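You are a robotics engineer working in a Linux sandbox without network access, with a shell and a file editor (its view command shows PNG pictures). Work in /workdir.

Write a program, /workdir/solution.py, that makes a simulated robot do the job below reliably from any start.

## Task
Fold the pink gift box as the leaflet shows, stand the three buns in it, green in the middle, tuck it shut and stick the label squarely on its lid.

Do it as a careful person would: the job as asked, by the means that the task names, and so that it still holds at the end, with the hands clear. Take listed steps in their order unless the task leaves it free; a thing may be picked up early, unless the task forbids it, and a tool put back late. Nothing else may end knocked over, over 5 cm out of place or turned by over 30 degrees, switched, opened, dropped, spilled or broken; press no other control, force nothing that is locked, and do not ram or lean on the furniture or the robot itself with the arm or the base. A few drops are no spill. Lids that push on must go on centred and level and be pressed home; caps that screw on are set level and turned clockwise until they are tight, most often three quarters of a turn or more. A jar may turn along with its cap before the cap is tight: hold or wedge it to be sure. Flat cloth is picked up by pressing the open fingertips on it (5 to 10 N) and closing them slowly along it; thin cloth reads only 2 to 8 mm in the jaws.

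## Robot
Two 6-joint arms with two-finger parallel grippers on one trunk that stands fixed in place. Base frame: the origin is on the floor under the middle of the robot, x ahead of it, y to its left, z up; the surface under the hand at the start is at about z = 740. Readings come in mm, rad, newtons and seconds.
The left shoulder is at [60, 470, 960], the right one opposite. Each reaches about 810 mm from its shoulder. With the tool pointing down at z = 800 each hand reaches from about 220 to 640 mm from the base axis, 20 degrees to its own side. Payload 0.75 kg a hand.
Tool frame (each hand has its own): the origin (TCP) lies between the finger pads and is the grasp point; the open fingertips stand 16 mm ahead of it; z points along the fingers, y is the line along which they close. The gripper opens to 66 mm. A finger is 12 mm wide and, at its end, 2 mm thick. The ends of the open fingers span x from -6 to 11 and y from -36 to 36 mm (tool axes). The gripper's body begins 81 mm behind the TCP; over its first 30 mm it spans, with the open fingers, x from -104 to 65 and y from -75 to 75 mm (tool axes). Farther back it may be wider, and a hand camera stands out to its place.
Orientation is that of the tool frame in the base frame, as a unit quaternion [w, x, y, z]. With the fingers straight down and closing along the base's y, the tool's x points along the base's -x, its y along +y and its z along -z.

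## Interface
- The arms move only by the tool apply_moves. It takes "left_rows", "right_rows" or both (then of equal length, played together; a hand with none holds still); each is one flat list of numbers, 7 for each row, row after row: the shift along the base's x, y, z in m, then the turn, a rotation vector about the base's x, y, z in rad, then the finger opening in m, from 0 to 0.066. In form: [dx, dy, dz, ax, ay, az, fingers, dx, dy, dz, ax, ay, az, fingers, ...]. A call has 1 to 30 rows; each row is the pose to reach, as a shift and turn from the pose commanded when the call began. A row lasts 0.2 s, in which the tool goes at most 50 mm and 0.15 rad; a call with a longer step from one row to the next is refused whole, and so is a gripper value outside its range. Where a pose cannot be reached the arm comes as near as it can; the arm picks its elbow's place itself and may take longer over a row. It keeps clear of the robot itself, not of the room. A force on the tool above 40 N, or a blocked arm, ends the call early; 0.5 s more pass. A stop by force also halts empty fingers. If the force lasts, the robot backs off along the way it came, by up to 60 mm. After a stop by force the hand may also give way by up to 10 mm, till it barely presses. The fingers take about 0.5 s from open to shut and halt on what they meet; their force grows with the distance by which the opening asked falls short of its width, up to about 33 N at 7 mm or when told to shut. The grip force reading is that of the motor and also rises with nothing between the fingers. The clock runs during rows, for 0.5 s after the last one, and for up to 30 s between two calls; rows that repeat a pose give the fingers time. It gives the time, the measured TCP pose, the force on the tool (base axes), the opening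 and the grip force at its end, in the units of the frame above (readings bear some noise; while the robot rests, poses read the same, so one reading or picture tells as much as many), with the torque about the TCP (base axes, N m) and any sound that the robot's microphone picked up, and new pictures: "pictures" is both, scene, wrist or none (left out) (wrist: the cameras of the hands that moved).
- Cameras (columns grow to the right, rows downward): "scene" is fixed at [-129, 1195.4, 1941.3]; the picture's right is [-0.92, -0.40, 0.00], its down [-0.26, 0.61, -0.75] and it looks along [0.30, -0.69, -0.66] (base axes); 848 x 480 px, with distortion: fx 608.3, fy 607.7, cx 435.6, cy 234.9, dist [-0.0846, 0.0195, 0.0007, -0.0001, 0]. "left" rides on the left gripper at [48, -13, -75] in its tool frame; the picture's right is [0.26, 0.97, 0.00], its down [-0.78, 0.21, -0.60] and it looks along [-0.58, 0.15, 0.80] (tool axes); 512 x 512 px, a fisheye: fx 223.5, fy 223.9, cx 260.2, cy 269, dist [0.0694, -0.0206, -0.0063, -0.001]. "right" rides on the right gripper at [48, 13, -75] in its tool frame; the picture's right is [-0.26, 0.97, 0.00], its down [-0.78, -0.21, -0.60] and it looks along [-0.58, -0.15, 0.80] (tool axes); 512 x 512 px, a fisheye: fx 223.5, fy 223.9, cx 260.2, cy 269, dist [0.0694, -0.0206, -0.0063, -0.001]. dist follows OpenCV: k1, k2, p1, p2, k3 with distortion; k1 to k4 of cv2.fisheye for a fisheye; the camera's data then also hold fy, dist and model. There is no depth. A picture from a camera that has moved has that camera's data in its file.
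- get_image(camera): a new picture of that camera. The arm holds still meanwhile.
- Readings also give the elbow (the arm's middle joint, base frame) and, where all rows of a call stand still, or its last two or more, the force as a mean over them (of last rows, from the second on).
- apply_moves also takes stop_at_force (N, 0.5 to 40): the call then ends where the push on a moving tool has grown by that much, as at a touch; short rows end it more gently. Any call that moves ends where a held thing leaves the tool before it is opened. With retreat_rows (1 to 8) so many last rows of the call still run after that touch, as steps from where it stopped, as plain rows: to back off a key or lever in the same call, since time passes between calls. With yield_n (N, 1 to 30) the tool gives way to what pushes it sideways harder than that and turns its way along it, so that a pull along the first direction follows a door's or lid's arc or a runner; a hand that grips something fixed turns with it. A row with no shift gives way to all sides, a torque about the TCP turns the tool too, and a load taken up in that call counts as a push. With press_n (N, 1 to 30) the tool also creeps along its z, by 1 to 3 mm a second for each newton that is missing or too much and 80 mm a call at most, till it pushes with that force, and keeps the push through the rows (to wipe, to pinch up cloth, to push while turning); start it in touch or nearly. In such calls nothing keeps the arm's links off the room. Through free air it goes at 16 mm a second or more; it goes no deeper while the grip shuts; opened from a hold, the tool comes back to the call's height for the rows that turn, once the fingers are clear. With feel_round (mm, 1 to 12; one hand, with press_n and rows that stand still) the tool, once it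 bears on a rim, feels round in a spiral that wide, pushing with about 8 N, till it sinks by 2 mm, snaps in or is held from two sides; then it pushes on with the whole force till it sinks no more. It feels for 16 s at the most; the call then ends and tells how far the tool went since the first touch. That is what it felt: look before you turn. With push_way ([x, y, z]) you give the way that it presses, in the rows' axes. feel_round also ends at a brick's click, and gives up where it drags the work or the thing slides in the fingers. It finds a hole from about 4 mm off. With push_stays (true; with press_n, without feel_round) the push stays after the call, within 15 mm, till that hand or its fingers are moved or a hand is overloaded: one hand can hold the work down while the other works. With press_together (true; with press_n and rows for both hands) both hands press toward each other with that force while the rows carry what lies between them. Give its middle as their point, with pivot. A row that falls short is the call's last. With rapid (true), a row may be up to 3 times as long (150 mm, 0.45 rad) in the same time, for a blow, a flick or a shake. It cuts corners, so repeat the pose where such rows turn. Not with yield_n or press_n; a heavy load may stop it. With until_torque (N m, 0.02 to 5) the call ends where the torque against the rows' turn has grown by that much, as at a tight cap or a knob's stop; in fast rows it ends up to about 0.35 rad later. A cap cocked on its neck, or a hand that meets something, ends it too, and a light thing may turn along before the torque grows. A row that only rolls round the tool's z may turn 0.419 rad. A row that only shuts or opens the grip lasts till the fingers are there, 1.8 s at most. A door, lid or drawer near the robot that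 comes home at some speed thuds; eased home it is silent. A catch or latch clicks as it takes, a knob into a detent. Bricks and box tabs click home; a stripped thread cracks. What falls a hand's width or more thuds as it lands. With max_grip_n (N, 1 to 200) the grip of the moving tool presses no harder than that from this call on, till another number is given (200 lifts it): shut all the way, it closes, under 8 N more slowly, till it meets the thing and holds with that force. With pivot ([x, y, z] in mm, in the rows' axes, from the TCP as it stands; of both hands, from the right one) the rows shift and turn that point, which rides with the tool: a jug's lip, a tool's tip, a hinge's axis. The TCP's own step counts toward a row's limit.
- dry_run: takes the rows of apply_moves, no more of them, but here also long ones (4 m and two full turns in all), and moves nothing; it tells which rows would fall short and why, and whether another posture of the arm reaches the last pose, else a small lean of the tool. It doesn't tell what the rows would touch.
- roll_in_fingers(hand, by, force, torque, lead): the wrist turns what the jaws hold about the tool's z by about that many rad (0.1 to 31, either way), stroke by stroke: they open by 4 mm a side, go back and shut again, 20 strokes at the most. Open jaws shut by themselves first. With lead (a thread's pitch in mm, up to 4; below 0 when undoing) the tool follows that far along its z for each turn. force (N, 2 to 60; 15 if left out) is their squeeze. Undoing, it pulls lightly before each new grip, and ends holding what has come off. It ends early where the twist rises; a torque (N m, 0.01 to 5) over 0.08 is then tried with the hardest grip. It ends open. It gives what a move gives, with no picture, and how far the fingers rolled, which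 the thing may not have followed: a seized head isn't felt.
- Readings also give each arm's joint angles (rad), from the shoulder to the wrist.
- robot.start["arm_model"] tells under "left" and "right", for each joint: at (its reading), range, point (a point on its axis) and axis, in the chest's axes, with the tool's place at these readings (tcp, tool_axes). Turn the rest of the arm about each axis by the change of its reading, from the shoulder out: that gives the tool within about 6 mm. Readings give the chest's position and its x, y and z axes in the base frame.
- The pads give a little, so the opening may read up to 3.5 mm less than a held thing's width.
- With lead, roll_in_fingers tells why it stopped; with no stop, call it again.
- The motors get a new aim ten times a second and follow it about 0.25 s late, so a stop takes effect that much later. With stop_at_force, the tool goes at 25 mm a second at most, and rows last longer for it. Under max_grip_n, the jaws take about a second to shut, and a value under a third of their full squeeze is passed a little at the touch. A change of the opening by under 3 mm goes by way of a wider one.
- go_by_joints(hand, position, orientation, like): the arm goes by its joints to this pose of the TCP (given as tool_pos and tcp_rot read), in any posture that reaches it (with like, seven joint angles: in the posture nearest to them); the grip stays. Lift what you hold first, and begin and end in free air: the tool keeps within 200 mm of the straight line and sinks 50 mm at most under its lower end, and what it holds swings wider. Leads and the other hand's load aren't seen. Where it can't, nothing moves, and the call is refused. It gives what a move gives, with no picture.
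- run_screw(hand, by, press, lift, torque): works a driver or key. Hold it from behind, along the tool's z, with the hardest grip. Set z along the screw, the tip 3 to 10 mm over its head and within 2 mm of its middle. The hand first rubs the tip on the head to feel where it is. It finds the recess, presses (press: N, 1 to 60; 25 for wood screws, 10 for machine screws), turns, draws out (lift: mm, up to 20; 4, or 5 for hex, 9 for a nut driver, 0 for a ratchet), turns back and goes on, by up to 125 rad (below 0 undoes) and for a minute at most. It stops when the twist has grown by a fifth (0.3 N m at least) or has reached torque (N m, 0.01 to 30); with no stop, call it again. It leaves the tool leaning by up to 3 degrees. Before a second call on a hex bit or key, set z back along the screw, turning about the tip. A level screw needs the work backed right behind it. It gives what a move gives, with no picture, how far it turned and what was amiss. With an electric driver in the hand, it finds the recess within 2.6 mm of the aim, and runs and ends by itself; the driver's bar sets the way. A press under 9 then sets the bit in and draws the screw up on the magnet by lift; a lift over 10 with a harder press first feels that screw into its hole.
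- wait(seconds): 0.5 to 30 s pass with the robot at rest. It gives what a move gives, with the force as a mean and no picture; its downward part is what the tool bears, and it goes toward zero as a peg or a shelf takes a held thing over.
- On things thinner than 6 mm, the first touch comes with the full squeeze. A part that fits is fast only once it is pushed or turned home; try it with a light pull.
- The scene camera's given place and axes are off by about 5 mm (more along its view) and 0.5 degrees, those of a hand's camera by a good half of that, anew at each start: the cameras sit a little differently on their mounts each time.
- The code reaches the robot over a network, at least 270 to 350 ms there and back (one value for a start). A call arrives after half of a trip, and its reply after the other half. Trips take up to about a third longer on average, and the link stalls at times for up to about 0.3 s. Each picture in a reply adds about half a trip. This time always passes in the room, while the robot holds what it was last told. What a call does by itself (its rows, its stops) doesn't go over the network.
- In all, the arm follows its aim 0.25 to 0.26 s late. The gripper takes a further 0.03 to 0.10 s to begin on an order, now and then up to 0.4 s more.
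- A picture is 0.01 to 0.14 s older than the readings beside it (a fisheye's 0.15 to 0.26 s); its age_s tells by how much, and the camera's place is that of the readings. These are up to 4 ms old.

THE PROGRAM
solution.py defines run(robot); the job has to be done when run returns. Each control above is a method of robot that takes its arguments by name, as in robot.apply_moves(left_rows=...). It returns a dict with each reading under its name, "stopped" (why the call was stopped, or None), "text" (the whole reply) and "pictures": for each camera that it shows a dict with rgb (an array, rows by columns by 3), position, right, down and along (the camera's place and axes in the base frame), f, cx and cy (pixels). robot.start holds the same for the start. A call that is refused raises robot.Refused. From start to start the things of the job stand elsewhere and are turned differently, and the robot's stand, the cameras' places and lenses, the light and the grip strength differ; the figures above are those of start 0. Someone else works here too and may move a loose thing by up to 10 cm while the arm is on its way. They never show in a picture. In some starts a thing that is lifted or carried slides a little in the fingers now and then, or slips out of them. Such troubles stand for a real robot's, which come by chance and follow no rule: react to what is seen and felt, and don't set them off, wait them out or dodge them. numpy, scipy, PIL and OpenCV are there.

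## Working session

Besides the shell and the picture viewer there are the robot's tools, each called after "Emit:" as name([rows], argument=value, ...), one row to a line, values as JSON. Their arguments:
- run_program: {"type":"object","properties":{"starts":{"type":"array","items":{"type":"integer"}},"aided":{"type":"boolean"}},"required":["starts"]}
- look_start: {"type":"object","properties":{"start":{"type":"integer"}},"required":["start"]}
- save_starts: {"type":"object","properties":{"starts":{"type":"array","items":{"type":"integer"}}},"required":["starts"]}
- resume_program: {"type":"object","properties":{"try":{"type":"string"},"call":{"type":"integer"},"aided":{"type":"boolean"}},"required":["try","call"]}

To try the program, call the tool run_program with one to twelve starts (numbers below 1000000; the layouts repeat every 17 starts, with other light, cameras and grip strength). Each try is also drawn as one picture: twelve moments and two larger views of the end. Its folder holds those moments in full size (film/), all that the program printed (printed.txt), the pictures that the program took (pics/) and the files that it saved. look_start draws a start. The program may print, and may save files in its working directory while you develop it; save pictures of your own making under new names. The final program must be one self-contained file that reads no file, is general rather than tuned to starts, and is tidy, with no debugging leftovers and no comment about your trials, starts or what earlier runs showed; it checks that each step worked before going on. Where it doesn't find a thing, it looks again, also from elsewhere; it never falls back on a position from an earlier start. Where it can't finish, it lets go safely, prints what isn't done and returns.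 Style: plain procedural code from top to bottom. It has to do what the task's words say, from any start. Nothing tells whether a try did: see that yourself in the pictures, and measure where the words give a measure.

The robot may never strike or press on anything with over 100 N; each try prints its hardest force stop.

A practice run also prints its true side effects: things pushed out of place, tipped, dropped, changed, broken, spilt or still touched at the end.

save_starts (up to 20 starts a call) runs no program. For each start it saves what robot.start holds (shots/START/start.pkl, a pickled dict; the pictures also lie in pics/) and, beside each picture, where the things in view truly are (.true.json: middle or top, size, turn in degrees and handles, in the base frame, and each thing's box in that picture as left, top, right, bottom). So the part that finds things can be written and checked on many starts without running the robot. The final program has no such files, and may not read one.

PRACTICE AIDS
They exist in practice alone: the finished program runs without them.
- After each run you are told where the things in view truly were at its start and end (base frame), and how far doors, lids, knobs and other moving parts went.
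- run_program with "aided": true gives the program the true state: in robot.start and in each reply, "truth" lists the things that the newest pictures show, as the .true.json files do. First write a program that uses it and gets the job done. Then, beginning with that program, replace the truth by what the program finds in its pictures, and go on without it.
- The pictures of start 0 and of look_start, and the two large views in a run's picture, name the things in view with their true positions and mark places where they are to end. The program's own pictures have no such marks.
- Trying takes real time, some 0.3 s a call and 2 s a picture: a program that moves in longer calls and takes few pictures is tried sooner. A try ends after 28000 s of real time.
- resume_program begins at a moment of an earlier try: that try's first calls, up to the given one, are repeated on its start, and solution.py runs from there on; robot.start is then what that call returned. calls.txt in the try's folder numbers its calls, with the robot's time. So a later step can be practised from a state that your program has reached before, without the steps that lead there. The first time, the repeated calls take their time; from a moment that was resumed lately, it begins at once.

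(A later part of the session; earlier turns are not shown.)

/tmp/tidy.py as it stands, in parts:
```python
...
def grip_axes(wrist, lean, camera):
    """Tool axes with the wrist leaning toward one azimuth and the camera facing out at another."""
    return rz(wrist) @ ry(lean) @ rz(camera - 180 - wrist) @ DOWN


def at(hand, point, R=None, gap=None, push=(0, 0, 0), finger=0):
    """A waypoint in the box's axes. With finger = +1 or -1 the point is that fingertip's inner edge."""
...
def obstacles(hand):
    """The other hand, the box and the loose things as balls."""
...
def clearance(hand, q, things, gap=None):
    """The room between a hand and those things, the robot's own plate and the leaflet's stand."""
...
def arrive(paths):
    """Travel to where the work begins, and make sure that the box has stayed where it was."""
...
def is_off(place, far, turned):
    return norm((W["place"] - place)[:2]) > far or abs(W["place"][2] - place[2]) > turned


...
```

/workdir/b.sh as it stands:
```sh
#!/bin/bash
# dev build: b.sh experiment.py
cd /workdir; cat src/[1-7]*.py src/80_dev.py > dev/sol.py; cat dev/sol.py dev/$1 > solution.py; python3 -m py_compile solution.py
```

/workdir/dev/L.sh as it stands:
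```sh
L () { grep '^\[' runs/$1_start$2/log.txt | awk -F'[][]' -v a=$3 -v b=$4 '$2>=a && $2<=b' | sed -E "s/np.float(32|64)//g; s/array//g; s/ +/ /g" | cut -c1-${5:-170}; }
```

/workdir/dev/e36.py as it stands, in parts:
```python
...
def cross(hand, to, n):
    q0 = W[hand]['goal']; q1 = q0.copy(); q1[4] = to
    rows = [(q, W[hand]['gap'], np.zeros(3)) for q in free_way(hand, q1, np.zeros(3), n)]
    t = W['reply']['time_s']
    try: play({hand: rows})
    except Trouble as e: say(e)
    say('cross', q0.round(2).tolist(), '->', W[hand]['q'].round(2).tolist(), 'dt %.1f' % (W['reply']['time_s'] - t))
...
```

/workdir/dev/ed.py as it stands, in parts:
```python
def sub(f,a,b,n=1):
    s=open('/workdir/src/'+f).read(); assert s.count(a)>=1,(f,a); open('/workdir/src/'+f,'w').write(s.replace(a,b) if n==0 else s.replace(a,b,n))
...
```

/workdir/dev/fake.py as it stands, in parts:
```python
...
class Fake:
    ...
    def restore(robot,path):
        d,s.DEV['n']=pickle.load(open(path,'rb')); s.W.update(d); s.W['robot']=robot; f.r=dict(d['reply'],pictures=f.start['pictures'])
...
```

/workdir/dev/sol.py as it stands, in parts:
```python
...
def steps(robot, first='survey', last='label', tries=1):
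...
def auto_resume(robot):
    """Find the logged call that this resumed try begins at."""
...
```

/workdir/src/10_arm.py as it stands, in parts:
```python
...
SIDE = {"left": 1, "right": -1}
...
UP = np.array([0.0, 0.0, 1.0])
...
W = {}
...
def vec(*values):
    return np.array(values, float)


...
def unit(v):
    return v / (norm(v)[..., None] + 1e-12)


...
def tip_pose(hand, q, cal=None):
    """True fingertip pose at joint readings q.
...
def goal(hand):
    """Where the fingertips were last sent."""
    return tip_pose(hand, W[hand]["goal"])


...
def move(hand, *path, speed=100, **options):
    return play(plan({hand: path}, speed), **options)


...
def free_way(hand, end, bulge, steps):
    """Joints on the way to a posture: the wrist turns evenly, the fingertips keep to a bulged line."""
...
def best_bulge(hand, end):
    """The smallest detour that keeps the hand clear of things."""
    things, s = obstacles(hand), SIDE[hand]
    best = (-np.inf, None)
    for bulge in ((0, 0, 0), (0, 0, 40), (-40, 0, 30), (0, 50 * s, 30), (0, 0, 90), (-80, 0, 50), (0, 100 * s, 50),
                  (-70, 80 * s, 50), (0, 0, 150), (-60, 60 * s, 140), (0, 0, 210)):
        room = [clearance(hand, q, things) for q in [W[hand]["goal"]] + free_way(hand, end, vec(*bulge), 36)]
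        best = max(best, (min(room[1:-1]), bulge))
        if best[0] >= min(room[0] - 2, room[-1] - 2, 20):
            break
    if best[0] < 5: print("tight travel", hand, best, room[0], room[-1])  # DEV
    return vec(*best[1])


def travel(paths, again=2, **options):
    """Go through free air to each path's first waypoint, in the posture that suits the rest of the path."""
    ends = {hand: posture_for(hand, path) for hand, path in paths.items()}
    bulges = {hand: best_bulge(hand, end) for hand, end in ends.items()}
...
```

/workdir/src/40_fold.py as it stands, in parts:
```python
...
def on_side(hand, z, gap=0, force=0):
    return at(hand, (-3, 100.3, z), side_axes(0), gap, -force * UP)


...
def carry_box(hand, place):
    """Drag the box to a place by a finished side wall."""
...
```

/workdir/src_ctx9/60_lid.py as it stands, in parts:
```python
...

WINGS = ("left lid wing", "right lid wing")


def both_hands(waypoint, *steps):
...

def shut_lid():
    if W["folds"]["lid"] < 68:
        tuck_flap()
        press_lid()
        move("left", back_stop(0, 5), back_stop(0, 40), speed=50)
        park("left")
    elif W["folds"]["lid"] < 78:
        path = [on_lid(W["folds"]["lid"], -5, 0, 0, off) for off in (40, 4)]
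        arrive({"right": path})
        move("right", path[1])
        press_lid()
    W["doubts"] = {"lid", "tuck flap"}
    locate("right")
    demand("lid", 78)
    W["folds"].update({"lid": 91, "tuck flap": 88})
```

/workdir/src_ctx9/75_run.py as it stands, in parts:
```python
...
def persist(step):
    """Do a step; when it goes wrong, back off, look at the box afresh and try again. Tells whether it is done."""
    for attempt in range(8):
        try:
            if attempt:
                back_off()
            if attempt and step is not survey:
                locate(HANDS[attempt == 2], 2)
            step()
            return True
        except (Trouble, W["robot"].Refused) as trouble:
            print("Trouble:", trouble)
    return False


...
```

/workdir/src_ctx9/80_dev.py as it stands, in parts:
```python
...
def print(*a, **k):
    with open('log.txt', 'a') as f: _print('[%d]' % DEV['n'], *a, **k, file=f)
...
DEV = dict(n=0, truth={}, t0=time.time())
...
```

```bash
cd /workdir && sed -n 295,451p src/40_fold.py; sed -n 196,261p src/35_fit.py
```

```text
         under_side(hand, 42, 28, 36, 44, 0, 8, 45), speed=80)
    W["folds"].update({hand + " outer wall": 50, hand + " wall top": 11, hand + " inner wall": 20})


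def side_axes(lean):
    """Tool axes astride a side wall; leaning far out, the hand is turned a little to spare the wrist."""
    spare = max(lean - 16, 0)
    return ry(spare / 2 - 12) @ grip_axes(90, lean, 1.6 * spare)


def on_side(hand, z, gap=0, force=0):
    return at(hand, (-3, 100.3, z), side_axes(0), gap, -force * UP)


def roll_side(hand):
    """Push the outer wall up, roll the inner wall over the ears and squeeze the two together."""
    outer = W["folds"][hand + " outer wall"]
    bent = W["folds"][hand + " wall top"] + W["folds"][hand + " inner wall"]

    def push(outer, inner, reach, lean, y, off=1, up=0, force=(0, 0)):
        """One fingertip on the inner wall, pushing inward and down; the other as far out as y."""
        inner = max(inner, bent)
        point = on_inner_wall(outer, inner, off, reach) + vec(5, 0, up)
        gap = min((y - point[1]) / cos(lean), 66)
        return with_folds(hand, side_folds(outer, inner), at(hand, point, side_axes(lean), gap, -vec(0, *force), 1))

    def squeeze(gap, z, force, lean=-4):
        return at(hand, (-3, 106.5 - gap / 2, z), side_axes(lean), gap, -force * UP)

    # Dragged inward close to the double crease, the card bends at both of its lines and not only at the nearer one.
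    if bent < 70:
        path = [push(outer, bent, 22, 26, 300, 18, 50), push(outer, bent, 20, 26, 300, 14), push(outer, bent, 18, 29, 300, 4),
                push((outer + 82) / 2, bent, 16, 28, 300, 2), push(82, 40, 14, 26, 140),
                push(90, 56, 13, 23, 124, force=(2.8, 2.5)), push(90, 78, 13, 20, 117, force=(3, 4))]
    else:
        path = [push(outer, bent, 17, 22, 160, 10, 40), push(outer, bent, 16, 22, 160, 4)]
        path += [push(a, bent + 8, 13, 22, 110 + 62 * cos(a), force=(a / 32, a / 22)) for a in np.linspace(outer, 90, 6)]
    path += [push(89, 98, 14, 16, 109, force=(0.8, 4)), squeeze(24, 50, 4.5, 6), squeeze(24, 38, 4, 0), squeeze(24, 21, 3)]
    travel({hand: path})
    W["doubts"] |= {hand + " outer wall", hand + " inner wall"}
    W["clicked"] = False
    move(hand, *path[1:], speed=50)
    where(hand, "deep")  # DEV
    # As the jaws close they slide down the walls and draw the tab into its slot.
    move(hand, squeeze(18, 18, 4), squeeze(13, 15, 5), speed=12, hold=2)
    move(hand, on_side(hand, 12, 9.5, 7), speed=6)
    move(hand, on_side(hand, 11, 6, 11), speed=6, hold=1)
    where(hand, "pinched")  # DEV
    for grip in (7, 9):
        if not W["clicked"] and 7 < W["reply"][hand + "_finger_gap"] < 12:
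            stroke_side(hand, grip)
    move(hand, on_side(hand, 11, 6), on_side(hand, 11, 28), on_side(hand, 90, 28), max_grip_n=200)
    W["folds"].update({hand + " outer wall": 90, hand + " wall top": 75, hand + " inner wall": 104})


def stroke_side(hand, grip):
    """Stroke down a side with a light pinch, so that the pad drags the inner wall along."""
    move(hand, on_side(hand, 11, 6), on_side(hand, 11, 14), on_side(hand, 27, 14), speed=40)
    move(hand, on_side(hand, 27), hold=5, max_grip_n=grip)
    move(hand, on_side(hand, 27, 0, 2 * grip), on_side(hand, 15, 0, 2 * grip), speed=15, hold=1)
    where(hand, "stroked")  # DEV


def press_tab(hand):
    path = [at(hand, (-3, 99.5, z), side_axes(0), 0, (0, -force / 7, -force)) for z, force in ((90, 0), (68, 0), (64, 0), (62, 10))]
    travel({hand: path})
    move(hand, path[1])
    settle(hand)
    move(hand, *path[2:], hold=4, speed=40)
    where(hand, "tab")  # DEV
    move(hand, on_side(hand, 64), on_side(hand, 90, 30))


def carry_box(hand, place):
    """Drag the box to a place by a finished side wall."""
    arrive({hand: [on_side(hand, 90, 36), on_side(hand, 32)]})
    move(hand, on_side(hand, 32, 36), on_side(hand, 32), hold=2)
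    path = [on_side(hand, 33) for W["place"] in np.linspace(W["place"], place, 5)]
    move(hand, *path, speed=70, hold=1)
    move(hand, on_side(hand, 33, 30), on_side(hand, 90, 40))


def place_tray(hand, place, far=12, turned=4):
    for _ in range(3):
        if not is_off(place, far, turned):
            return
        carry_box(hand, place)
        locate(hand)
    raise Trouble("the box does not follow the hand")


def fold_side(hand):
    holder, outer = OTHER[hand], hand + " outer wall"
    if outer in W["fixed"]:
        return
    if hand == "left":
        place_tray("right", side_place(hand))
        hold_down(holder, 14, 50, grip_axes(160, 27, 268), 14, 0, 100)
    else:
        hold_down(holder, 0, 50, ry(-12) @ grip_axes(90, 22, 0), 14, 0, 100)
    locate(hand, 1)
    if W["folds"][outer] < 20:
        pry(hand, hand + " inner wall", (-14, 167), 90, 57, 0, 35)
    for wall in ("back", "front"):
        if W["folds"]["%s %s ear" % (hand, wall)] < 66:
            fold_ear(hand, wall)
            locate(hand)
            demand("%s %s ear" % (hand, wall), 66)
    mark(hand + "_ears")  # DEV
    if W["folds"][outer] < 30:
        lift_side(hand)
        locate(hand)
        demand(outer, 30)
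    if hand == "right":
        square_walls()
    mark(hand + "_lifted")  # DEV
    lock_side(hand)
    if hand == "right":
        leave_back_wall()
    else:
        let_go(holder, 110)
    park(holder)


def square_walls():
    """Folding an ear tips its wall outward, but the first side only locks over walls that stand square."""
    nudge = [at("right", (x, 70, z), ry(-6) @ grip_axes(90, 15, 90), 0, (force, 0, 0)) for x, z, force in
             ((-80, 130, 0), (-80, 48, 0), (-60, 48, 0), (-57, 48, 1.2))]
    travel({"right": nudge})
    move("right", *nudge[1:], nudge[-1], nudge[-1], *nudge[::-1], speed=70)
    W["folds"]["front wall"] = 88
    let_go("left", 110)
    angle = W["folds"]["back wall"]
    grip_back_wall(angle)
    move("left", *[dict(back_pinch(a), push=-6 * UP) for a in np.linspace(angle, 89, 6)])
    where("left", "held")  # DEV
    W["folds"]["back wall"] = 89
    locate("right", 1)


def lock_side(hand):
    outer = hand + " outer wall"
    for _ in range(3):
        if W["folds"][outer] < 80:
            roll_side(hand)
            locate(hand)
        if W["folds"][outer] >= 80:
            press_tab(hand)
            W["doubts"] |= set() if W["clicked"] else {outer, hand + " inner wall"}
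            locate(hand)
            if W["clicked"]:
                break
    else:
        raise Trouble("the %s tab has not clicked home" % hand)
    locked = [hand + " " + part for part in ("front ear", "back ear", "outer wall", "wall top", "inner wall")]
    W["folds"].update(dict.fromkeys(locked, 89.7))
    W["fixed"] |= set(locked)


def box_state():
    return np.r_[W["place"], [W["folds"][name] for name in NAMES[1:]]]


def is_free(hand, point, room=12):
    things = obstacles(hand)
    return any(clearance(hand, q, things) > room for q in postures(hand, point["p"], point["R"]))


def lookouts(hand):
    """Poses from which a hand's camera overlooks the box."""
    spots = [at(hand, *spot, 66) for spot in (((-45, 135, 125), ry(-14) @ grip_axes(90, 12, 170)),
                                              ((-5, 215, 115), grip_axes(90, 28, 90)),
                                              ((-45, 25, 135), ry(-20) @ grip_axes(90, 4, 180)))]
    spots.append(pose(vec(290, 250 * SIDE[hand], 960), aim(-80 * SIDE[hand], 25), 66))
    return [spot for spot in spots if is_free(hand, spot)][:3]


def locate(hand, moves=0):
    """Find the box's place and folds with a hand's camera; from more sides, if the result is vague or surprising."""
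    state, views = box_state(), []
    doubted = np.r_[[False] * 3, [name in W["doubts"] for name in NAMES[1:]]]
    for k in range(-(moves == 0), 3):
        spot = lookouts(hand)[k:k + 1]
        if spot:
            travel({hand: spot})
        elif views:
            break
        views.append(add_card_channels(look(hand)))
        drawn = refine_state(views, state, np.r_[25, 25, 12, 1 + 8 * doubted[3:]], (20, 14, 9, 6))[0]
        fit, sigma, share = fit_box(views, state, [state, climb_place(views, state, 8), drawn])
        if share < 0.6 and spot:
            views = views[-1:]
            fit, sigma, share = fit_box(views, state, search_place(views, state) + [state])
        vague = (sigma[:3] > (1.8, 1.8, 0.8)).any() or (sigma[doubted] > 5).any()
        surprising = (np.abs(fit - state)[doubted] > 8).any() or norm((fit - state)[:3]) > 25
        tfit(hand, fit, sigma, share, len(views))  # DEV
        if share > 0.55:
            W.update(place=fit[:3], folds=dict(zip(NAMES[1:], fit[3:])))
        if share > 0.6 and not vague and len(views) >= max(moves, 2 * surprising):
            break
    if share < 0.55 or (sigma[:3] > 4).any():
        raise Trouble("the box cannot be made out")
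    W["doubts"] = set()


def arrive(paths):
    """Travel to where the work begins, and make sure that the box has stayed where it was."""
    travel(paths)
    state, views = box_state(), [add_card_channels(look(next(iter(paths))))]
    fit, sigma, share = refine_state(views, state, np.r_[25, 25, 12, np.full(len(NAMES) - 1, 2)], (12, 8, 5, 3, 3))
    in_view = seen_edges(views[0], state)["length"].sum() > 250
    tfit("arrive", fit, sigma, share, in_view)  # DEV
    if in_view and (share < 0.4 or (np.abs(fit - state) > 4 + 2 * sigma)[:3].any()):
        raise Trouble("the box has moved")


def is_off(place, far, turned):
    return norm((W["place"] - place)[:2]) > far or abs(W["place"][2] - place[2]) > turned


def demand(name, low, high=200):
    if not low <= W["folds"][name] <= high:
        raise Trouble("the %s stands at %d degrees" % (name, W["folds"][name]))
```

```bash
cd /workdir && cat src/80_dev.py | sed -n 1,129p; cat dev/e40.py dev/all.py; . dev/L.sh; grep -n "mark" runs/074_start37/log.txt | head -20
```

```text
# ---------------------------------------------------------------- DEV
import pickle, os, time, sys, traceback
np.set_printoptions(precision=1, suppress=True, linewidth=200)
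LOG = []
_print = print
def print(*a, **k):
    with open('log.txt', 'a') as f: _print('[%d]' % DEV['n'], *a, **k, file=f)
def say(*a): _print(*a); print(*a)
DEV = dict(n=0, truth={}, t0=time.time())
class Spy:
    def __init__(s, robot): 
        s.r = robot; s.start = robot.start; s.Refused = robot.Refused
        for t in s.start.get('truth', []): DEV['truth'][t['name'].replace('pink gift box ', '')] = dict(t, n=-1)
    def __getattr__(s, name):
        def call(**k):
            r = getattr(s.r, name)(**k)
            DEV['n'] += 1
            for t in r.get('truth', []): DEV['truth'][t['name'].replace('pink gift box ', '')] = dict(t, n=DEV['n'])
            derive()
            if 'left_tool_pos' in r: take_reply(r)
            extra = {a: b for a, b in r.items() if not a.startswith(('left_', 'right_', 'chest', 'left joints', 'right joints', 'stops so')) and a not in ('text', 'time_s', 'truth', 'pictures', 'arm_model') and not DEV.get('fake') and b}
            if extra: print(name, extra)
            with open('log.pkl', 'ab') as f: pickle.dump(dict(r, n=DEV['n'], call=name, arms={h: dict(W[h]) for h in HANDS}, place=W.get('place'), W={k: v for k, v in W.items() if k not in ('robot', 'reply', 'views')}), f)
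            return r
        return call
def mark(name):
    pickle.dump(({k: v for k, v in W.items() if k != 'robot'}, DEV['n']), open('mark_%s_%d.pkl' % (name, DEV['n']), 'wb'))
    print('MARK', name, 'call', DEV['n'], 't', W['reply']['time_s'], 'real', int(time.time() - DEV['t0']))
def restore(robot, path):
    d, DEV['n'] = pickle.load(open(path, 'rb')); W.update(d); W['robot'] = robot; take_reply(robot.start)
def short(n): return ''.join(w[0] for w in n.split()).upper()
def truth(tag=''):
    T = {k: v for k, v in DEV['truth'].items() if v['n'] == DEV['n']}
    b = T.get('pink gift box')
    print(tag, b and (b['centre'], b['yaw'] + 90, b['tilt']), ' '.join('%s=%.0f' % (short(k), v['now']) for k, v in sorted(T.items()) if 'now' in v and abs(v['now']) > 0.7))
def run(robot):
    W.setdefault('things', {}); W.update(clicked=False, label='on its feeder'); W['balance'] = dict(left=np.float32(1), right=np.float32(1), scene=np.float32(1))
    try: dev(Spy(robot))
    except Exception: say(" < ".join("%s:%d" % (f.name, f.lineno) for f in traceback.extract_tb(sys.exc_info()[2])[::-1]), repr(sys.exc_info()[1])[:300])
    print('real', int(time.time() - DEV['t0']))
def resume(robot, run, n):
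    import glob
    with open(glob.glob('/workdir/runs/%s*' % run)[0] + '/log.pkl', 'rb') as f:
        while True:
            x = pickle.load(f)
            if x['n'] == n: break
    W.update(x.get('W') or pickle.load(open('/workdir/runs/006_start9/mark_cal.pkl', 'rb'))[0]); W.update(x['arms'], place=x['place'], robot=robot); DEV['n'] = n
    if DEV.get('fake'): robot.r.r = robot.start = dict(robot.start, **{k: v for k, v in x.items() if k not in ('pictures', 'arms', 'place', 'W', 'box', 'n', 'call')})
    take_reply(robot.start)
def true_place():
    b = DEV['truth']['pink gift box']; hs = [b['yaw'] + 90]
    for k, v in DEV['truth'].items():
        if v['n'] == b['n'] and (k.endswith('outer wall') or k in ('front wall', 'back wall')):
            h = np.degrees(np.arctan2(v['axis'][1], v['axis'][0])); hs.append(hs[0] + (h - hs[0] + 45) % 90 - 45)
    return vec(b['centre'][0], b['centre'][1], np.mean(hs))
def tlocate():
    if DEV.get('fake'): return
    if 'toff' not in W: W['toff'] = W['place'] - true_place()
    W['place'] = true_place() + W['toff']
    W.setdefault('folds', {}).update({k: v['now'] for k, v in DEV['truth'].items() if 'now' in v and v['n'] == DEV['n']})
def where(hand, tag=''):
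    o, B = box_frame(W['place']); m = vec(1, SIDE[hand], 1); r = lambda v: ' '.join('%.1f' % x for x in v)
    T = {k: v for k, v in DEV['truth'].items() if v['n'] == DEV['n']}; b = T.get('pink gift box'); old = DEV.setdefault('shown', {})
    ch = {k: v['now'] for k, v in T.items() if 'now' in v and abs(v['now'] - old.get(k, 0)) > 1.2}; old.update(ch)
    print(tag, hand[0], 'miss', r(m * (B.T @ (tip(hand)[0] - goal(hand)[0]))), 'F', r(m * (B.T @ vec(*W['reply'][hand + '_ft_force']))), 'g', W['reply'][hand + '_finger_gap'], '|',
          b and '%d %d %d h%d t%d' % (*b['centre'], b['yaw'] + 90, b['tilt']), ' '.join('%s=%.0f' % (short(k), v) for k, v in sorted(ch.items())))
def moving(*names): DEV['moving']=names
def peek(hand,tag=''):
    look(hand); tlocate(); where(hand,tag)
def with_folds(hand, folds, point): return dict(point, folds={k.replace('left', hand): v for k, v in folds.items()})
def derive():
    T = DEV['truth']; n = DEV['n']; b = T.get('pink gift box')
    if not b or b['n'] != n: return
    B = rz(b['yaw'] + 90)
    for wall, sg in (('front', -1), ('back', 1)):
        if T.get(wall + ' wall', {}).get('n') == n: continue
        for h in HANDS:
            e = T.get('%s %s ear' % (h, wall), {})
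            if e.get('n') == n:
                a = vec(*e['axis']) @ B * sg * SIDE[h]
                T[wall + ' wall'] = dict(now=np.degrees(np.arctan2(a[2], sg * a[0])), n=n, axis=B[:, 1])
def expect(name, lo, hi=200):
    v = DEV['truth'].get(name, {}).get('now', lo)
    if not DEV.get('fake') and not lo <= v <= hi: raise Trouble('%s %s' % (name, v))
def tbuns():
    if 'toff' not in W: return
    o, B = box_frame(W['place']); out = [t for t in W['reply'].get('truth', []) if 'bun' in t['name']]
    print('buns', [(t['name'][0], *((vec(*t['centre']) + vec(*W['toff'][:2], 0) - o) @ B).round().astype(int).tolist(), t['tilt']) for t in out])
def tlocate_off():
    if not DEV.get('fake') and 'pink gift box' in DEV['truth']: W['toff'] = W['place'] - true_place(); print('toff', W['toff'])
def tfit(hand, fit, sigma, share, n):
    T = {k: v for k, v in DEV['truth'].items() if v['n'] == DEV['n']}
    has = 'pink gift box' in T and 'toff' in W
    err = fit[:3] - (true_place() + W['toff'] if has else W['place'])
    ang = [(k, a, T.get(k, {}).get('now', np.nan), s) for k, a, s in zip(NAMES[1:], fit[3:], sigma[3:])]
    if hand == 'arrive' and share > 0.6 and np.abs(fit[:3] - W['place']).max() < 3: return
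    print('see', hand[0], int(n), 'q%.2f' % share, fit[:3].round().astype(int), 'err', err, 's%.1f' % sigma[:2].max(), ' '.join('%s=%.0f/%.0f~%.0f' % (short(k), a, t, s) for k, a, t, s in ang if k in W['doubts'] or abs(a - t) > 5 and 'top' not in k))
def tlabel(tag):
    if DEV.get('fake'): return
    print(tag, [(in_box('left', vec(*t['centre']) + vec(*W['toff'][:2], 0)), t['yaw'] + 90 - true_place()[2], t['tilt'], t['foot_top_z']) for t in W['reply'].get('truth', []) if t['name'] == 'order label'])
def steps(robot, first='survey', last='label', tries=1):
    names = 'survey clear front back right left buns lid tuck label'.split()
    if first == 'survey': begin(robot); note_cameras()
    for name, (_, step) in list(zip(names, STEPS))[names.index(first):names.index(last) + 1]:
        if tries == 1: step()
        elif not persist(step): say('NOT DONE', name); break
        mark(name)
    back_off()
    if not DEV.get('fake'): look('scene'); DEV['shown'] = {}; where('left', 'final')
def auto_resume(robot):
    """Find the logged call that this resumed try begins at."""
    import glob
    t, p = robot.start['time_s'], robot.start['left_tool_pos']
    for d in sorted(glob.glob('/workdir/runs/%s*/log.pkl' % open('/workdir/dev/from.txt').read().strip())):
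        with open(d, 'rb') as f:
            while True:
                try: x = pickle.load(f)
                except EOFError: break
                if abs(x.get('time_s', -9) - t) < 0.6 and norm(vec(*x['left_tool_pos']) - p) < 1.5 and norm(vec(*x['right_tool_pos']) - robot.start['right_tool_pos']) < 1.5:
                    W.update(x['W']); W.update(x['arms'], place=x['place'], robot=robot); DEV['n'] = x['n']; take_reply(robot.start)
                    for m in glob.glob(d[:-7] + 'mark_*.pkl'):
                        if pickle.load(open(m, 'rb'))[1] == x['n']: restore(robot, m)
                    print('resumed', d[14:-8], x['n']); return
    raise Trouble('no such moment')
def side_folds(outer, inner):
    top = inner * np.interp(inner, (22, 100), (0.1, 0.5))
    return {"left outer wall": outer, "left wall top": top, "left inner wall": inner - top}
def dev(robot):
    auto_resume(robot)
    label = vec(491.7, -318., 815.4, -10.225); lean = 52
    path = peel_path(label, lean)
    def show(tag):
        look("right"); say(tag, (tip("right")[0] - goal("right")[0]) @ rz(label[3]), W['reply']['right_finger_gap'], [(t['centre'], t['yaw'], t['foot_top_z']) for t in W['reply'].get('truth', []) if t['name'] == 'order label'])
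    for k, row in enumerate(plan({"right": path[3:6]}, 22)["right"]):
        play({"right": [row]}); show(k)
def dev(robot): steps(robot, tries=2)
```

```bash
cd /workdir && grep -n "MARK" runs/074_start37/log.txt | head -20; . dev/L.sh; L 074 37 300 360 170; cat dev/fake.py | head -70
```

```text
5:[10] MARK survey call 10 t 42.6 real 38
15:[44] MARK clear call 44 t 102.3 real 81
23:[76] MARK front call 76 t 183.9 real 166
33:[110] MARK back call 110 t 294.6 real 291
43:[136] MARK right_ears call 136 t 383.8 real 380
49:[151] MARK right_lifted call 151 t 437.4 real 425
56:[169] MARK right call 169 t 482.6 real 469
66:[201] MARK left_ears call 201 t 581.4 real 558
69:[206] MARK left_lifted call 206 t 602.0 real 580
76:[224] MARK left call 224 t 650.4 real 617
108:[318] MARK buns call 318 t 810.7 real 783
123:[349] MARK lid call 349 t 913.0 real 908
[301] down l miss -1.5 -0.9 4.9 F -0.1 3.0 0.8 g 52.8 | 325 1 741 h15 t0 
[306] see l 1 q0.86 [326 1 15] err [-0.7 0.9 0.4] s0.5 
[308] boxed [('purple', ([ 1.4, -57.4, 2.9]), (0.82)), ('purple', ([ 2.6, 63.9, 2.9]), (0.79)), ('green', ([-3.7, 1.5, 2.9]), (0.83))]
[308] buns [('p', 2, 64, 22, 0), ('g', -3, 1, 22, 0), ('p', 3, -59, 22, 0)]
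[316] see l 1 q0.89 [326 3 15] err [-0.5 1.5 0.2] s0.5 
[318] boxed [('purple', ([ 1.7, -58.3, 2.9]), (0.79)), ('purple', ([ 3.2, 57.3, 2.9]), (0.74)), ('green', ([-3.6, 0.6, 2.9]), (0.79))]
[318] buns [('p', 4, 56, 22, 0), ('g', -3, 0, 22, 0), ('p', 3, -59, 22, 0)]
[318] MARK buns call 318 t 810.7 real 783
[324] flap pinched r miss -1.1 -3.8 1.2 F -4.4 2.6 -0.5 g 2.1 | 324 2 742 h14 t0 L=2
[325] flap bent r miss 0.3 -1.8 -1.6 F -3.4 2.1 10.6 g 2.1 | 355 8 741 h16 t0 BW=91 L=11 TF=87
[327] see r 1 q0.82 [352 6 15] err [-1.8 3. -0.1] s2.2 TF=45/45~1
[330] see r 2 q0.84 [354 4 15] err [-0.5 0.7 -0.1] s0.5 TF=44/45~1
[333] wings pinched l miss -0.9 -1.8 -1.0 F -2.2 4.3 1.6 g 2.1 | 353 4 741 h15 t0 L=-2
[333] r miss -0.4 -2.8 -1.2 F -4.7 2.1 0.7 g 2.1 | 353 4 741 h15 t0 
[335] wings bent l miss 1.1 0.2 -0.8 F -0.0 3.8 1.0 g 2.1 | 353 7 742 h14 t0 LLW=88 RLW=87
[335] r miss 1.2 0.6 -1.4 F -2.7 3.6 1.5 g 2.1 | 353 7 742 h14 t0 
[338] see l 1 q0.88 [355 4 14] err [-1.5 -1.1 0.1] s0.6 LLW=47/48~1
[340] see r 1 q0.86 [356 5 14] err [ 0.1 -0.3 0.6] s0.6 RLW=47/48~1
[343] wings squeezed l miss -3.1 -2.3 2.5 F -1.2 5.7 2.8 g 25.5 | 353 9 741 h14 t0 LLW=152 RLW=151 TF=45
[343] r miss -4.2 -6.5 1.1 F -4.1 4.1 1.4 g 25.5 | 353 9 741 h14 t0 
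[347] see l 1 q0.88 [361 17 15] err [-0.1 -0.7 0. ] s0.6 LLW=92/90~1
[349] see r 1 q0.85 [360 17 15] err [-1. 0. 0.5] s0.6 RLW=92/90~1
[349] MARK lid call 349 t 913.0 real 908
[351] Trouble: the right hand cannot work at [436. 38. 932.]
[360] see l 1 q0.89 [361 17 15] err [-0.6 -0.3 0.1] s0.6 
"""Kinematic stand-in for checking rows, reach and clearances offline."""
import sys, importlib.util, pickle, numpy as np, os, geom
spec=importlib.util.spec_from_file_location('s','/workdir/solution.py'); s=importlib.util.module_from_spec(spec); spec.loader.exec_module(s)
PP={k:geom.panel_points(v[3]) for k,v in s.PANELS.items()}
class Fake:
    class Refused(Exception): pass
    def __init__(f,start=9):
        f.start=pickle.load(open(f'/workdir/shots/{start}/start.pkl','rb')); f.r=dict(f.start); f.t=0; f.rows=[]
    def get_image(f,camera): return f.r
    def wait(f,seconds): f.t+=seconds; return f.r
    def go_by_joints(f,hand,position,orientation,like):
        s.W[hand]['goal']=np.delete(like,2); return f.apply_moves(**{hand+'_rows':[0]*6+[s.W[hand]['gap']/1000]})
    def apply_moves(f,**k):
        r=dict(f.r)
        for h in s.HANDS:
            if h+'_rows' not in k: continue
            A=np.array(k[h+'_rows']).reshape(-1,7); B=np.r_[np.zeros((1,7)),A]
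            for a,b in zip(B[:-1],B[1:]):
                assert s.norm(b[:3]-a[:3])<=0.05 and s.norm(s.turn_of(s.turn(b[3:6])@s.turn(a[3:6]).T))<=0.15,(h,a,b)
            q=s.W[h]['goal']; p,R=s.chain(h,q)[:2]; x,y,z,w=s.Rotation.from_matrix(R).as_quat()
            r[h+'_tool_pos']=p; r[h+'_tcp_rot']=[w,x,y,z]; r[h+'_joint angles']=np.insert(q,2,0); r[h+'_finger_gap']=max(A[-1,6]*1000,2)
        f.t+=len(A)*0.2+0.85; r['time_s']=f.t; f.r=r; return r
WORLD={}; TRACE=[]; real_play=s.play; real_plan=s.plan; ROWF={}
def plan(paths,speed,begins=None):
    if begins: return real_plan(paths,speed,begins)
    T=real_plan(paths,speed); ROWF.clear()
    for h,path in paths.items():
        k0=0; f0=s.DEV.get('lastf',{}).get(h,{})
        for k,pt in enumerate(path):
            k1=len(real_plan({g:p[:k+1] for g,p in paths.items()},speed)[h]); f=pt.get('folds',{})
            for i in range(k0,k1): ROWF[id(T[h][i][0])]={a:v+(f0.get(a,v)-v)*(1-(i+1-k0)/(k1-k0)) for a,v in f.items()}
            k0=k1; f0=f
        s.DEV.setdefault('lastf',{})[h]=f0; s.DEV.setdefault('pinch',{})[h]=set(f0) in ({'back wall'},{'front wall'})
        if s.DEV['pinch'][h] and path[-1]['gap']==0: s.DEV['after']=f0
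    return T
s.plan=plan
def play(tracks,hold=0,**o):
    W=s.W; worst={}
    def note(k,v,lim,row):
        if v<lim and v<worst.get(k,(1e9,))[0]: worst[k]=(v,row)
    n=max(len(t) for t in tracks.values())
    for i in range(n):
        pts={}
        if 'place' in W and 'folds' in W:
            o_,B=s.box_frame(W['place']); folds=dict(W['folds'])
            for h in tracks:
                if tracks[h]: folds.update(ROWF.get(id(tracks[h][min(i,len(tracks[h])-1)][0]),{}))
            for k in PP:
                t,R=s.panel_frame(k,folds); P=o_+(t+PP[k]@R.T)@B.T
                if P[:,2].max()>745 and not any(m in k for m in s.DEV.get('moving',())): pts[k]=P
            for k in PP:
                if sys._getframe(1).f_code.co_name=='travel': break
                t,R=s.panel_frame(k,folds); P=o_+(t+PP[k]@R.T)@B.T
                for _,b in WORLD['buns']:
                    if b[2]<741: note('card bun',np.maximum(s.norm((P-b)[:,:2])-27,P[:,2]-b[2]-39).min(),5,k)
        st={h:(tracks[h][min(i,len(tracks[h])-1)][:2] if tracks.get(h) else (W[h]['goal'],W[h]['gap'])) for h in s.HANDS}
        po={h:(*s.tip_pose(h,st[h][0]),st[h][1]) for h in s.HANDS}; cl={h:geom.cloud(*po[h]) for h in s.HANDS}
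        TRACE.append((s.DEV['n']+1,po,pts,W.get('place')))
        for k,c in cl['left'].items():
            d,k2=geom.clear(*po['right'],c); note('hands',d,20,'%d %s/%s'%(i,k,k2))
        for h in tracks:
            q=st[h][0]; note(h[0]+' q4',abs(q[4])*100,-1 if sys._getframe(1).f_code.co_name=='travel' else 22,i); note(h[0]+' q2',q[2]*100,55,i); note(h[0]+' lim',100*min((q-s.Q_LOW).min(),(s.Q_HIGH-q).min()),12,i)
            for k,c in cl[h].items():
                note(h[0]+' table',c[:,2].min()-740,-1.5 if k[0]=='f' else 8,'%d %s'%(i,k))
                note(h[0]+' plate',np.maximum(c[:,0]-185,c[:,2]-838).min(),12,'%d %s'%(i,k))
                u=(c-WORLD['label'][:3])@s.rz(WORLD['label'][3])
                note(h[0]+' feeder',np.maximum(np.maximum(abs(u[:,0]-47.5)-60,abs(u[:,1])-59),u[:,2]).min(),8,'%d %s'%(i,k))
                for _,b in WORLD['buns']:
                    note(h[0]+' bun',np.maximum(s.norm((c-b)[:,:2])-np.interp(c[:,2]-b[2],(20,30,39),(27,20,8)),c[:,2]-b[2]-39).min(),5 if b[2]<741 else -1,'%d %s'%(i,k))
                note(h[0]+' leaflet',np.maximum((630+(c[:,2]-740)*0.45-c[:,0])*.9,np.abs(c[:,1]-60)-215).min(),10,'%d %s'%(i,k))
```

```bash
cd /workdir && for d in runs/071* runs/074*; do grep -B1 "MARK lid" $d/log.txt | head -1 | sed -E 's/.*q[0-9.]+ (\[[^]]*\]).*/\1/' ; done | tr '\n' ' '; sed -n 70,140p dev/fake.py
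```

```text
[346  23  16] [346  20  16] [348 -14  18] [341 -12  16] [349   7  18] [354 -21  15] [351 -11  17] [358  -5  17] [355  -5  17] [339  14  16] [355 -17  17] [351  -9  17] [350  21  16] [359  -5  15] [354  -6  16] [360  17  15] [341   9  16] [354 -16  18] [343  20  15] [345   0  16] [351 -20  19] [356  -8  17] [336  -3  16]                 note(h[0]+' leaflet',np.maximum((630+(c[:,2]-740)*0.45-c[:,0])*.9,np.abs(c[:,1]-60)-215).min(),10,'%d %s'%(i,k))
        for h in s.HANDS:
            for k,P in pts.items():
                if h not in tracks and not any(ROWF.values()): continue
                d,k2=geom.clear(*po[h],P)
                if k2[0]=='f' and 0<=st[h][1]<25 and s.DEV.get('pinch',{}).get(h): continue
                note(h[0]+' '+s.short(k),d-1.45,-2.6 if k2[0]=='f' and any(k.endswith(m) for m in s.DEV.get('lastf',{}).get(h,{})) else 3,'%d %s'%(i,k2))
    if worst:
        fr=sys._getframe(1); names=[]
        while fr and fr.f_code.co_name!='run': 
            if fr.f_code.co_name not in ('move','move_both'): names.append('%s:%d'%(fr.f_code.co_name,fr.f_lineno-fr.f_code.co_firstlineno))
            fr=fr.f_back
        print(' ',s.DEV['n']+1,'<'.join(names[:2]),n,'rows:','; '.join('%s %.0f (%s)'%(k,*v) for k,v in worst.items()))
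    W.get('folds',{}).update(s.DEV.pop('after',{}))
    return real_play(tracks,hold,**o)
s.play=play
if __name__=='__main__':
    D='/tmp/fake/'+(sys.argv[1] if len(sys.argv)>1 else ''); os.makedirs(D,exist_ok=True); os.chdir(D); os.system('rm -f log.*')
    s.camera_over_blank=lambda *a:None; s.fit_arms=lambda a,p:(p,[]); sb=s.search_blank; s.search_blank=lambda v: sb(v) if v['camera']=='scene' else None
    f=Fake(int(sys.argv[1]) if len(sys.argv)>1 else 9)
    def restore(robot,path):
        d,s.DEV['n']=pickle.load(open(path,'rb')); s.W.update(d); s.W['robot']=robot; f.r=dict(d['reply'],pictures=f.start['pictures'])
    s.restore=restore; s.DEV['fake']=True
    import json; T=json.load(open('/workdir/shots/%d/pics/000_scene.true.json'%(int(sys.argv[1]) if len(sys.argv)>1 else 9))); T=T['things'] if isinstance(T,dict) else T
    WORLD['buns']=[(t['name'].split()[0],s.vec(*t['centre'][:2],740)) for t in T if 'bun' in t['name']]
    WORLD['label']=[s.vec(*t['centre'][:2],815.4,(t['yaw']+180)%180-90) for t in T if 'label' in t['name']][0]
    def locate(hand,moves=0):
        L=s.lookouts(hand)
        if len(L)<max(moves,1): print('  lookouts',hand,len(L),sys._getframe(1).f_code.co_name)
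        for spot in L[:moves+int(os.environ.get('MORE',0))]: s.travel({hand:[spot]})
        s.W['doubts']=set()
    s.locate=locate; s.arrive=s.travel; s.look=lambda h:None; s.holds_bun=s.holds_rim=lambda:'held' in WORLD
    s.find_buns=lambda v,g:[(c,p,1) for c,p in WORLD['buns']+WORLD.get('held',[]) if s.norm(g-p-s.RIM*s.UP).min()<2]
    pb,sb_,pt,sp=s.pick_bun,s.stand_bun,s.press_tab,s.spread_buns
    def pick_bun(k):
        p=s.W['buns'][k][1]; WORLD['held']=[b for b in WORLD['buns'] if s.norm(b[1]-p)<5]; WORLD['buns']=[b for b in WORLD['buns'] if s.norm(b[1]-p)>=5]; pb(k)
    def stand_bun(p,*a): sb_(p,*a); WORLD['buns'].append((WORLD.pop('held')[0][0],p))
    def press_tab(h): pt(h); s.W['clicked']=True
    def spread_buns(y):
        WORLD['buns']=[(c,p if p[2]<741 else s.at('left',(1,57*np.sign(s.in_box('left',p)[1]),s.CARD))['p']) for c,p in WORLD['buns']]; sp(y)
    s.pick_bun,s.stand_bun,s.press_tab,s.spread_buns=pick_bun,stand_bun,press_tab,spread_buns
    fe,cw=s.fold_ear,s.crease_wall
    def fold_ear(h,w): fe(h,w); s.W['folds'][w+' wall']-=9*(h=='right')
    def crease_wall(*a):
        cw(*a); s.DEV.pop('after',0); s.W['folds'].update({a[1]:89 if 'front' in a[1] else 86,'left front ear':-15})
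    s.fold_ear,s.crease_wall=fold_ear,crease_wall
    s.find_label=lambda v,o,a,half:(o+25*a[:,0],0) if half==80 else None if sys._getframe(1).f_code.co_name=='pick_label' and s.W['right']['gap']==0 else (WORLD['label'][:3],WORLD['label'][3])
    s.run(f); print('fake ok',s.DEV['n'],'calls',int(f.t),'s',s.W.get('place'))
    pickle.dump((TRACE,{k:v for k,v in s.W.items() if k not in ('robot','reply')}),open('/tmp/fake/trace.pkl','wb'))
```

```bash
cd /workdir && cat dev/ed.py && cat > /tmp/p.py <<'E'
import sys; sys.path.insert(0,'/workdir/dev')
from ed import *
sub('40_fold.py','''def carry_box(hand, place):
    """Drag the box to a place by a finished side wall."""
    arrive({hand: [on_side(hand, 90, 36), on_side(hand, 32)]})
    move(hand, on_side(hand, 32, 36), on_side(hand, 32), hold=2)
    path = [on_side(hand, 33) for W["place"] in np.linspace(W["place"], place, 5)]
    move(hand, *path, speed=70, hold=1)
    move(hand, on_side(hand, 33, 30), on_side(hand, 90, 40))


def place_tray(hand, place, far=12, turned=4):
    for _ in range(3):
        if not is_off(place, far, turned):
            return
        carry_box(hand, place)''','''def carry_box(hand, place, grip):
    """Drag the box to a place by a finished wall."""
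    arrive({hand: [grip(hand, 90, 36), grip(hand, 32)]})
    move(hand, grip(hand, 32, 36), grip(hand, 32), hold=2)
    path = [grip(hand, 33) for W["place"] in np.linspace(W["place"], place, 5)]
    move(hand, *path, speed=70, hold=1)
    move(hand, grip(hand, 33, 30), grip(hand, 90, 40))


def place_tray(hand, place, far=12, turned=4, grip=on_side):
    for _ in range(3):
        if not is_off(place, far, turned):
            return
        carry_box(hand, place, grip)''')
sub('60_lid.py','''WINGS = ("left lid wing", "right lid wing")
''','''WINGS = ("left lid wing", "right lid wing")
TUCK_PLACE = vec(342, -4, 15)
''')
sub('60_lid.py','''def shut_lid():
    if W["folds"]["lid"] < 68:
''','''def on_front(hand, z, gap=0):
    """Astride the front wall, above the buns; the hand comes and goes at a slant, to pass the lid's flap."""
    return at(hand, (-51 - (z - 32) / 4, 0, 20 + 0.75 * z), grip_axes(180, 12, 90), gap)


def shut_lid():
    if W["folds"]["lid"] < 15:
        place_tray("right", TUCK_PLACE, *((10, 3) if W["attempt"] else (26, 5)), on_front)
    if W["folds"]["lid"] < 68:
''')
sub('75_run.py','''    for attempt in range(8):
        try:
''','''    for attempt in range(8):
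        W["attempt"] = attempt
        try:
''')
sub('80_dev.py',"W.update(clicked=False,","W.update(attempt=0, clicked=False,")
sub('10_arm.py','''    things, s = obstacles(hand), SIDE[hand]
    best = (-np.inf, None)
    for bulge in ((0, 0, 0), (0, 0, 40), (-40, 0, 30), (0, 50 * s, 30), (0, 0, 90), (-80, 0, 50), (0, 100 * s, 50),
                  (-70, 80 * s, 50), (0, 0, 150), (-60, 60 * s, 140), (0, 0, 210)):
        room = [clearance(hand, q, things) for q in [W[hand]["goal"]] + free_way(hand, end, vec(*bulge), 36)]
        best = max(best, (min(room[1:-1]), bulge))
        if best[0] >= min(room[0] - 2, room[-1] - 2, 20):
            break
''','''    things, s = obstacles(hand), SIDE[hand]
    bulges = [(0, 0, 0), (0, 0, 40), (-40, 0, 30), (0, 50 * s, 30), (0, 0, 90), (-80, 0, 50), (0, 100 * s, 50),
              (-70, 80 * s, 50), (0, 0, 150), (-60, 60 * s, 140), (0, 0, 210)]
    best, enough = (-np.inf, None), 20
    if "bun's place" in W:
        # A bun is carried round things rather than over them.
        across = unit(np.cross(tip_pose(hand, end)[0] - goal(hand)[0], UP))
        bulges[1:1], enough = [tuple(far * across) for far in (30, -30, 60, -60, 90, -90, 120, -120)], 10
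    for bulge in bulges:
        room = [clearance(hand, q, things) for q in [W[hand]["goal"]] + free_way(hand, end, vec(*bulge), 36)]
        best = max(best, (min(room[1:-1]), bulge))
        if best[0] >= min(room[0] - 2, room[-1] - 2, enough):
            break
    if "bun's place" in W: print("bun bulge", np.round(best[1]), round(best[0]))  # DEV
''')
E
python3 /tmp/p.py; grep -n "rays" src/*.py; ./b.sh all.py; time ./f.sh 0 1 2 3 4 5 6 7 8 9 10 11 12 13 14 15 16
```

```text
def sub(f,a,b,n=1):
    s=open('/workdir/src/'+f).read(); assert s.count(a)>=1,(f,a); open('/workdir/src/'+f,'w').write(s.replace(a,b) if n==0 else s.replace(a,b,n))
def between(f,a,b,new):
    s=open('/workdir/src/'+f).read(); i=s.index(a); j=s.index(b,i) if b else len(s); open('/workdir/src/'+f,'w').write(s[:i]+new+s[j:])
src/20_see.py:76:def rays(view, pixels):
src/20_see.py:77:    """Directions in the base frame of the rays through pixels."""
0: fake ok 287 calls 868 s [326.  [9] side y [372.  45.   0.]; [260] label 52 
1: fake ok 289 calls 878 s [326.  [9] side y [372.  45.   0.]; [262] label 52 
2: fake ok 287 calls 873 s [326.  [9] side y [372.  45.   0.]; [260] label 52 
3: fake ok 287 calls 871 s [326.  [9] side y [372.  50.   0.]; [260] label 52 
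4: fake ok 299 calls 900 s [326.  [9] side y [372.  45.   0.]; [272] label 52 
5: fake ok 285 calls 867 s [326.  [9] side y [372.  45.   0.]; [258] label 52 
6: fake ok 283 calls 860 s [326.  [9] side y [372.  45.   0.]; [256] label 52 
7: fake ok 299 calls 897 s [326.  [9] side y [372.  45.   0.]; [272] label 34 
8: fake ok 300 calls 911 s [326.  [9] side y [372.  45.   0.]; [273] label 52 
9: fake ok 283 calls 859 s [326.  [9] side y [372.  45.   0.]; [256] label 52 
10: fake ok 289 calls 880 s [326.  [9] side y [372.  45.   0.]; [262] label 52 
11: fake ok 297 calls 895 s [326.  [9] side y [372.  90.   0.]; [270] label 22 
12: fake ok 285 calls 871 s [326.  [9] side y [372.  45.   0.]; [258] label 52 
13: fake ok 287 calls 868 s [326.  [9] side y [372.  45.   0.]; [260] label 52 
14: fake ok 275 calls 854 s [326.  [9] side y [372.  45.   0.]; [248] label 52 
15: fake ok 287 calls 873 s [326.  [9] side y [372.  45.   0.]; [260] label 34 
16: fake ok 295 calls 898 s [326.  [9] side y [372.  80.   0.]; [268] label 46 
real	8m41.498s
user	15m57.761s
sys	0m25.275s
```

```bash
cd /workdir && for n in $(seq 0 16); do echo "$n: $(grep -h 'bun bulge' /tmp/fake/$n/log.txt | sed -E 's/.*bulge //' | grep -v '^\[0 0 0\]' | tr '\n' ';') | $(grep -h 'pick_label\|stand_bun\|box_bun' /tmp/fake/$n.txt | grep -i 'feeder\|bun -\|bun [0-9]\|plate\|leaflet' | cut -c1-120 | tr '\n' ';' | cut -c1-330)"; done; sed -n 70,90p src/20_see.py
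```

```text
0: [ 0 50 30] 18;[ 0  0 40] 17; |   179 travel:16<box_bun:6 5 rows: l plate 12 (2 eye);
1: [ 0  0 40] 16;[ 0  0 40] 17; | 
2: [ 0  0 40] 14;[ 0 50 30] 18;[ 0  0 40] 17; | 
3: [ 0  0 40] 15;[ 0  0 40] 10;[ 0  0 40] 17; | 
4: [ 0  0 40] 17;[ 0  0 40] 16; | 
5: [ 0 50 30] 18;[ 0  0 40] 16; |   259 pick_label:9<stick_label:2 3 rows: r plate 7 (1 rail);
6: [ 0  0 40] 15;[ 0  0 40] 17; |   175 travel:16<box_bun:6 6 rows: l plate 12 (3 eye);
7: [ 0  0 40] 17;[ 0  0 40] 16; |   273 pick_label:9<stick_label:2 3 rows: r plate 12 (2 rail);  274 pick_label:11<stick_label:2 7 rows: r plate 12 (0 rail);
8: [ 0  0 40] 19;[ 0  0 40] 12;[ 0  0 40] 16; | 
9: [ 0  0 40] 14;[ 0  0 40] 12; | 
10: [28. 10. -0.] 11;[ 0  0 40] 15; | 
11: [ 0  0 40] 17;[-22.  21.   0.] 10; |   225 travel:16<box_bun:6 15 rows: l plate 8 (13 eye);
12: [ 0  0 40] 15;[ 0  0 40] 17; | 
13: [ 0  0 40] 13;[ 0  0 40] 17; | 
14: [ 0  0 40] 15;[ 0  0 40] 16; | 
15: [ 0  0 40] 15;[ 0 50 30] 18; |   261 pick_label:9<stick_label:2 3 rows: r plate 12 (2 rail);  262 pick_label:11<stick_label:2 7 rows: r plate 12 (0 rail);
16: [ 0  0 40] 16;[ 0  0 40] 12; |   36 travel:16<stand_bun:2 7 rows: l leaflet 10 (0 f-);  269 pick_label:9<stick_label:2 3 rows: r plate 5 (2 rail);  270 pick_label:11<stick_label:2 7 rows: r plate 9 (0 rail);  271 pick_label:13<stick_label:2 7 rows: r plate 12 (6 rail);


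def project(view, points):
    return to_pixels(view, (points - view["at"]) @ view["axes"])


def rays(view, pixels):
    """Directions in the base frame of the rays through pixels."""
    pixels = np.asarray(pixels, float).reshape(-1, 2)
    x, y = (pixels[:, 0] - view["cx"]) / view["f"], (pixels[:, 1] - view["cy"]) / view["fy"]
    d = vec(*view["dist"])
    if view["model"] == "fisheye":
        r, t = np.hypot(x, y) + 1e-9, np.linspace(0, 1.4, 500)
        t = np.interp(r, t * np.polyval(np.r_[d[::-1], 1], t * t), t)
        c = np.c_[np.sin(t) * x / r, np.sin(t) * y / r, np.cos(t)]
    else:
        c = unit(np.c_[cv2.undistortPoints(np.c_[x, y][:, None], np.eye(3), d)[:, 0], np.ones(len(x))])
    return c @ view["axes"].T


def sample(image, pixels):
```

```bash
cd /workdir && cat > dev/e41.py <<'E'
def dev(robot):
    if DEV.get('fake'): restore(robot, '/workdir/runs/074_start37/mark_lid_349.pkl')
    else: auto_resume(robot)
    steps(robot, 'tuck', 'label', 2)
E
./b.sh e41.py; python3 dev/fake.py 3 2>&1 | cut -c1-200 | head -20; cat /tmp/fake/3/log.txt | cut -c1-100 | head
```

```text
  350 travel:16<carry_box:2 13 rows: hands -22 (12 f-/cam)
  351 carry_box:3<place_tray:4 4 rows: hands -21 (3 f-/cam); r FW -3 (3 f+)
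  352 carry_box:5<place_tray:4 5 rows: hands -21 (0 f-/cam); r FW -4 (3 f+)
  353 carry_box:6<place_tray:4 4 rows: hands -20 (3 rail/cam)
  354 travel:16<tuck_flap:10 40 rows: hands -22 (6 rail/cam); l LLW -13 (28 f-); l L -13 (28 f-); l TF -0 (24 f+)
  356 travel:16<tuck_flap:11 29 rows: hands 19 (28 rail/f-)
  357 tuck_flap:12<shut_lid:4 3 rows: hands 17 (0 rail/f-); l BW 1 (2 f+); l L 2 (2 f+)
  358 tuck_flap:15<shut_lid:4 17 rows: l BW 1 (0 f+); l L 2 (7 f+); hands 20 (2 rail/f-)
  359 curl:1<tuck_flap:17 8 rows: l BW 1 (0 f+); l L 2 (0 f+)
  360 curl:1<tuck_flap:23 5 rows: l BW 1 (0 f+); l L 2 (0 f+)
  361 tuck_flap:25<shut_lid:4 6 rows: l BW 1 (1 f+); l L 2 (4 f+)
  362 press_lid:2<shut_lid:5 3 rows: l BW 1 (0 f+); l L 2 (0 f+)
  364 press_lid:5<shut_lid:5 12 rows: l BW 1 (0 f+); l L 2 (1 f+)
  380 lay_label:24<stick_label:6 5 rows: hands 16 (4 eye/rail); l L 3 (4 f+)
  381 lay_label:26<stick_label:6 4 rows: hands 17 (0 eye/rail); l L -3 (2 f+)
  382 lay_label:27<stick_label:6 13 rows: hands 18 (1 eye/rail)
  384 lay_label:30<stick_label:6 3 rows: l L -3 (1 f+)
  387 press_label:6<stick_label:7 62 rows: r L -2 (52 f-)
fake ok 396 calls 143 s [342.  -4.  15.]
[349] tight travel right (np.float64(-35.67375400367862), (0, 0, 0)) 47.779873902105244 -37.60359951
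[353] tight travel left (np.float64(-25.379593199084805), (0, 0, 0)) -24.11554022224071 24.944775109
[357] stop l miss 0.0 0.0 0.0 F 0.4 -1.7 -1.0 g 2 | 359 18 741 h15 t0 BW=91 FW=86 LFE=89 LIW=89 LLW=
[358] lid down r miss 0.0 -0.0 0.0 F 4.0 -3.2 -1.9 g 54.15140675602371 | 359 18 741 h15 t0 
[359] curl r miss 0.0 -0.0 0.0 F 4.0 -3.2 -1.9 g 38.61416928236042 | 359 18 741 h15 t0 
[359]  l miss 0.0 0.0 0.0 F 0.4 -1.7 -1.0 g 2 | 359 18 741 h15 t0 
[360] curl r miss 0.0 -0.0 0.0 F 4.0 -3.2 -1.9 g 42.812978150749544 | 359 18 741 h15 t0 
[360]  l miss 0.0 0.0 0.0 F 0.4 -1.7 -1.0 g 2 | 359 18 741 h15 t0 
[362] shut r miss 0.0 -0.0 0.0 F 4.0 -3.2 -1.9 g 42.812978150749544 | 359 18 741 h15 t0 
[367] MARK tuck call 367 t 63.050000000000004 real 3
```

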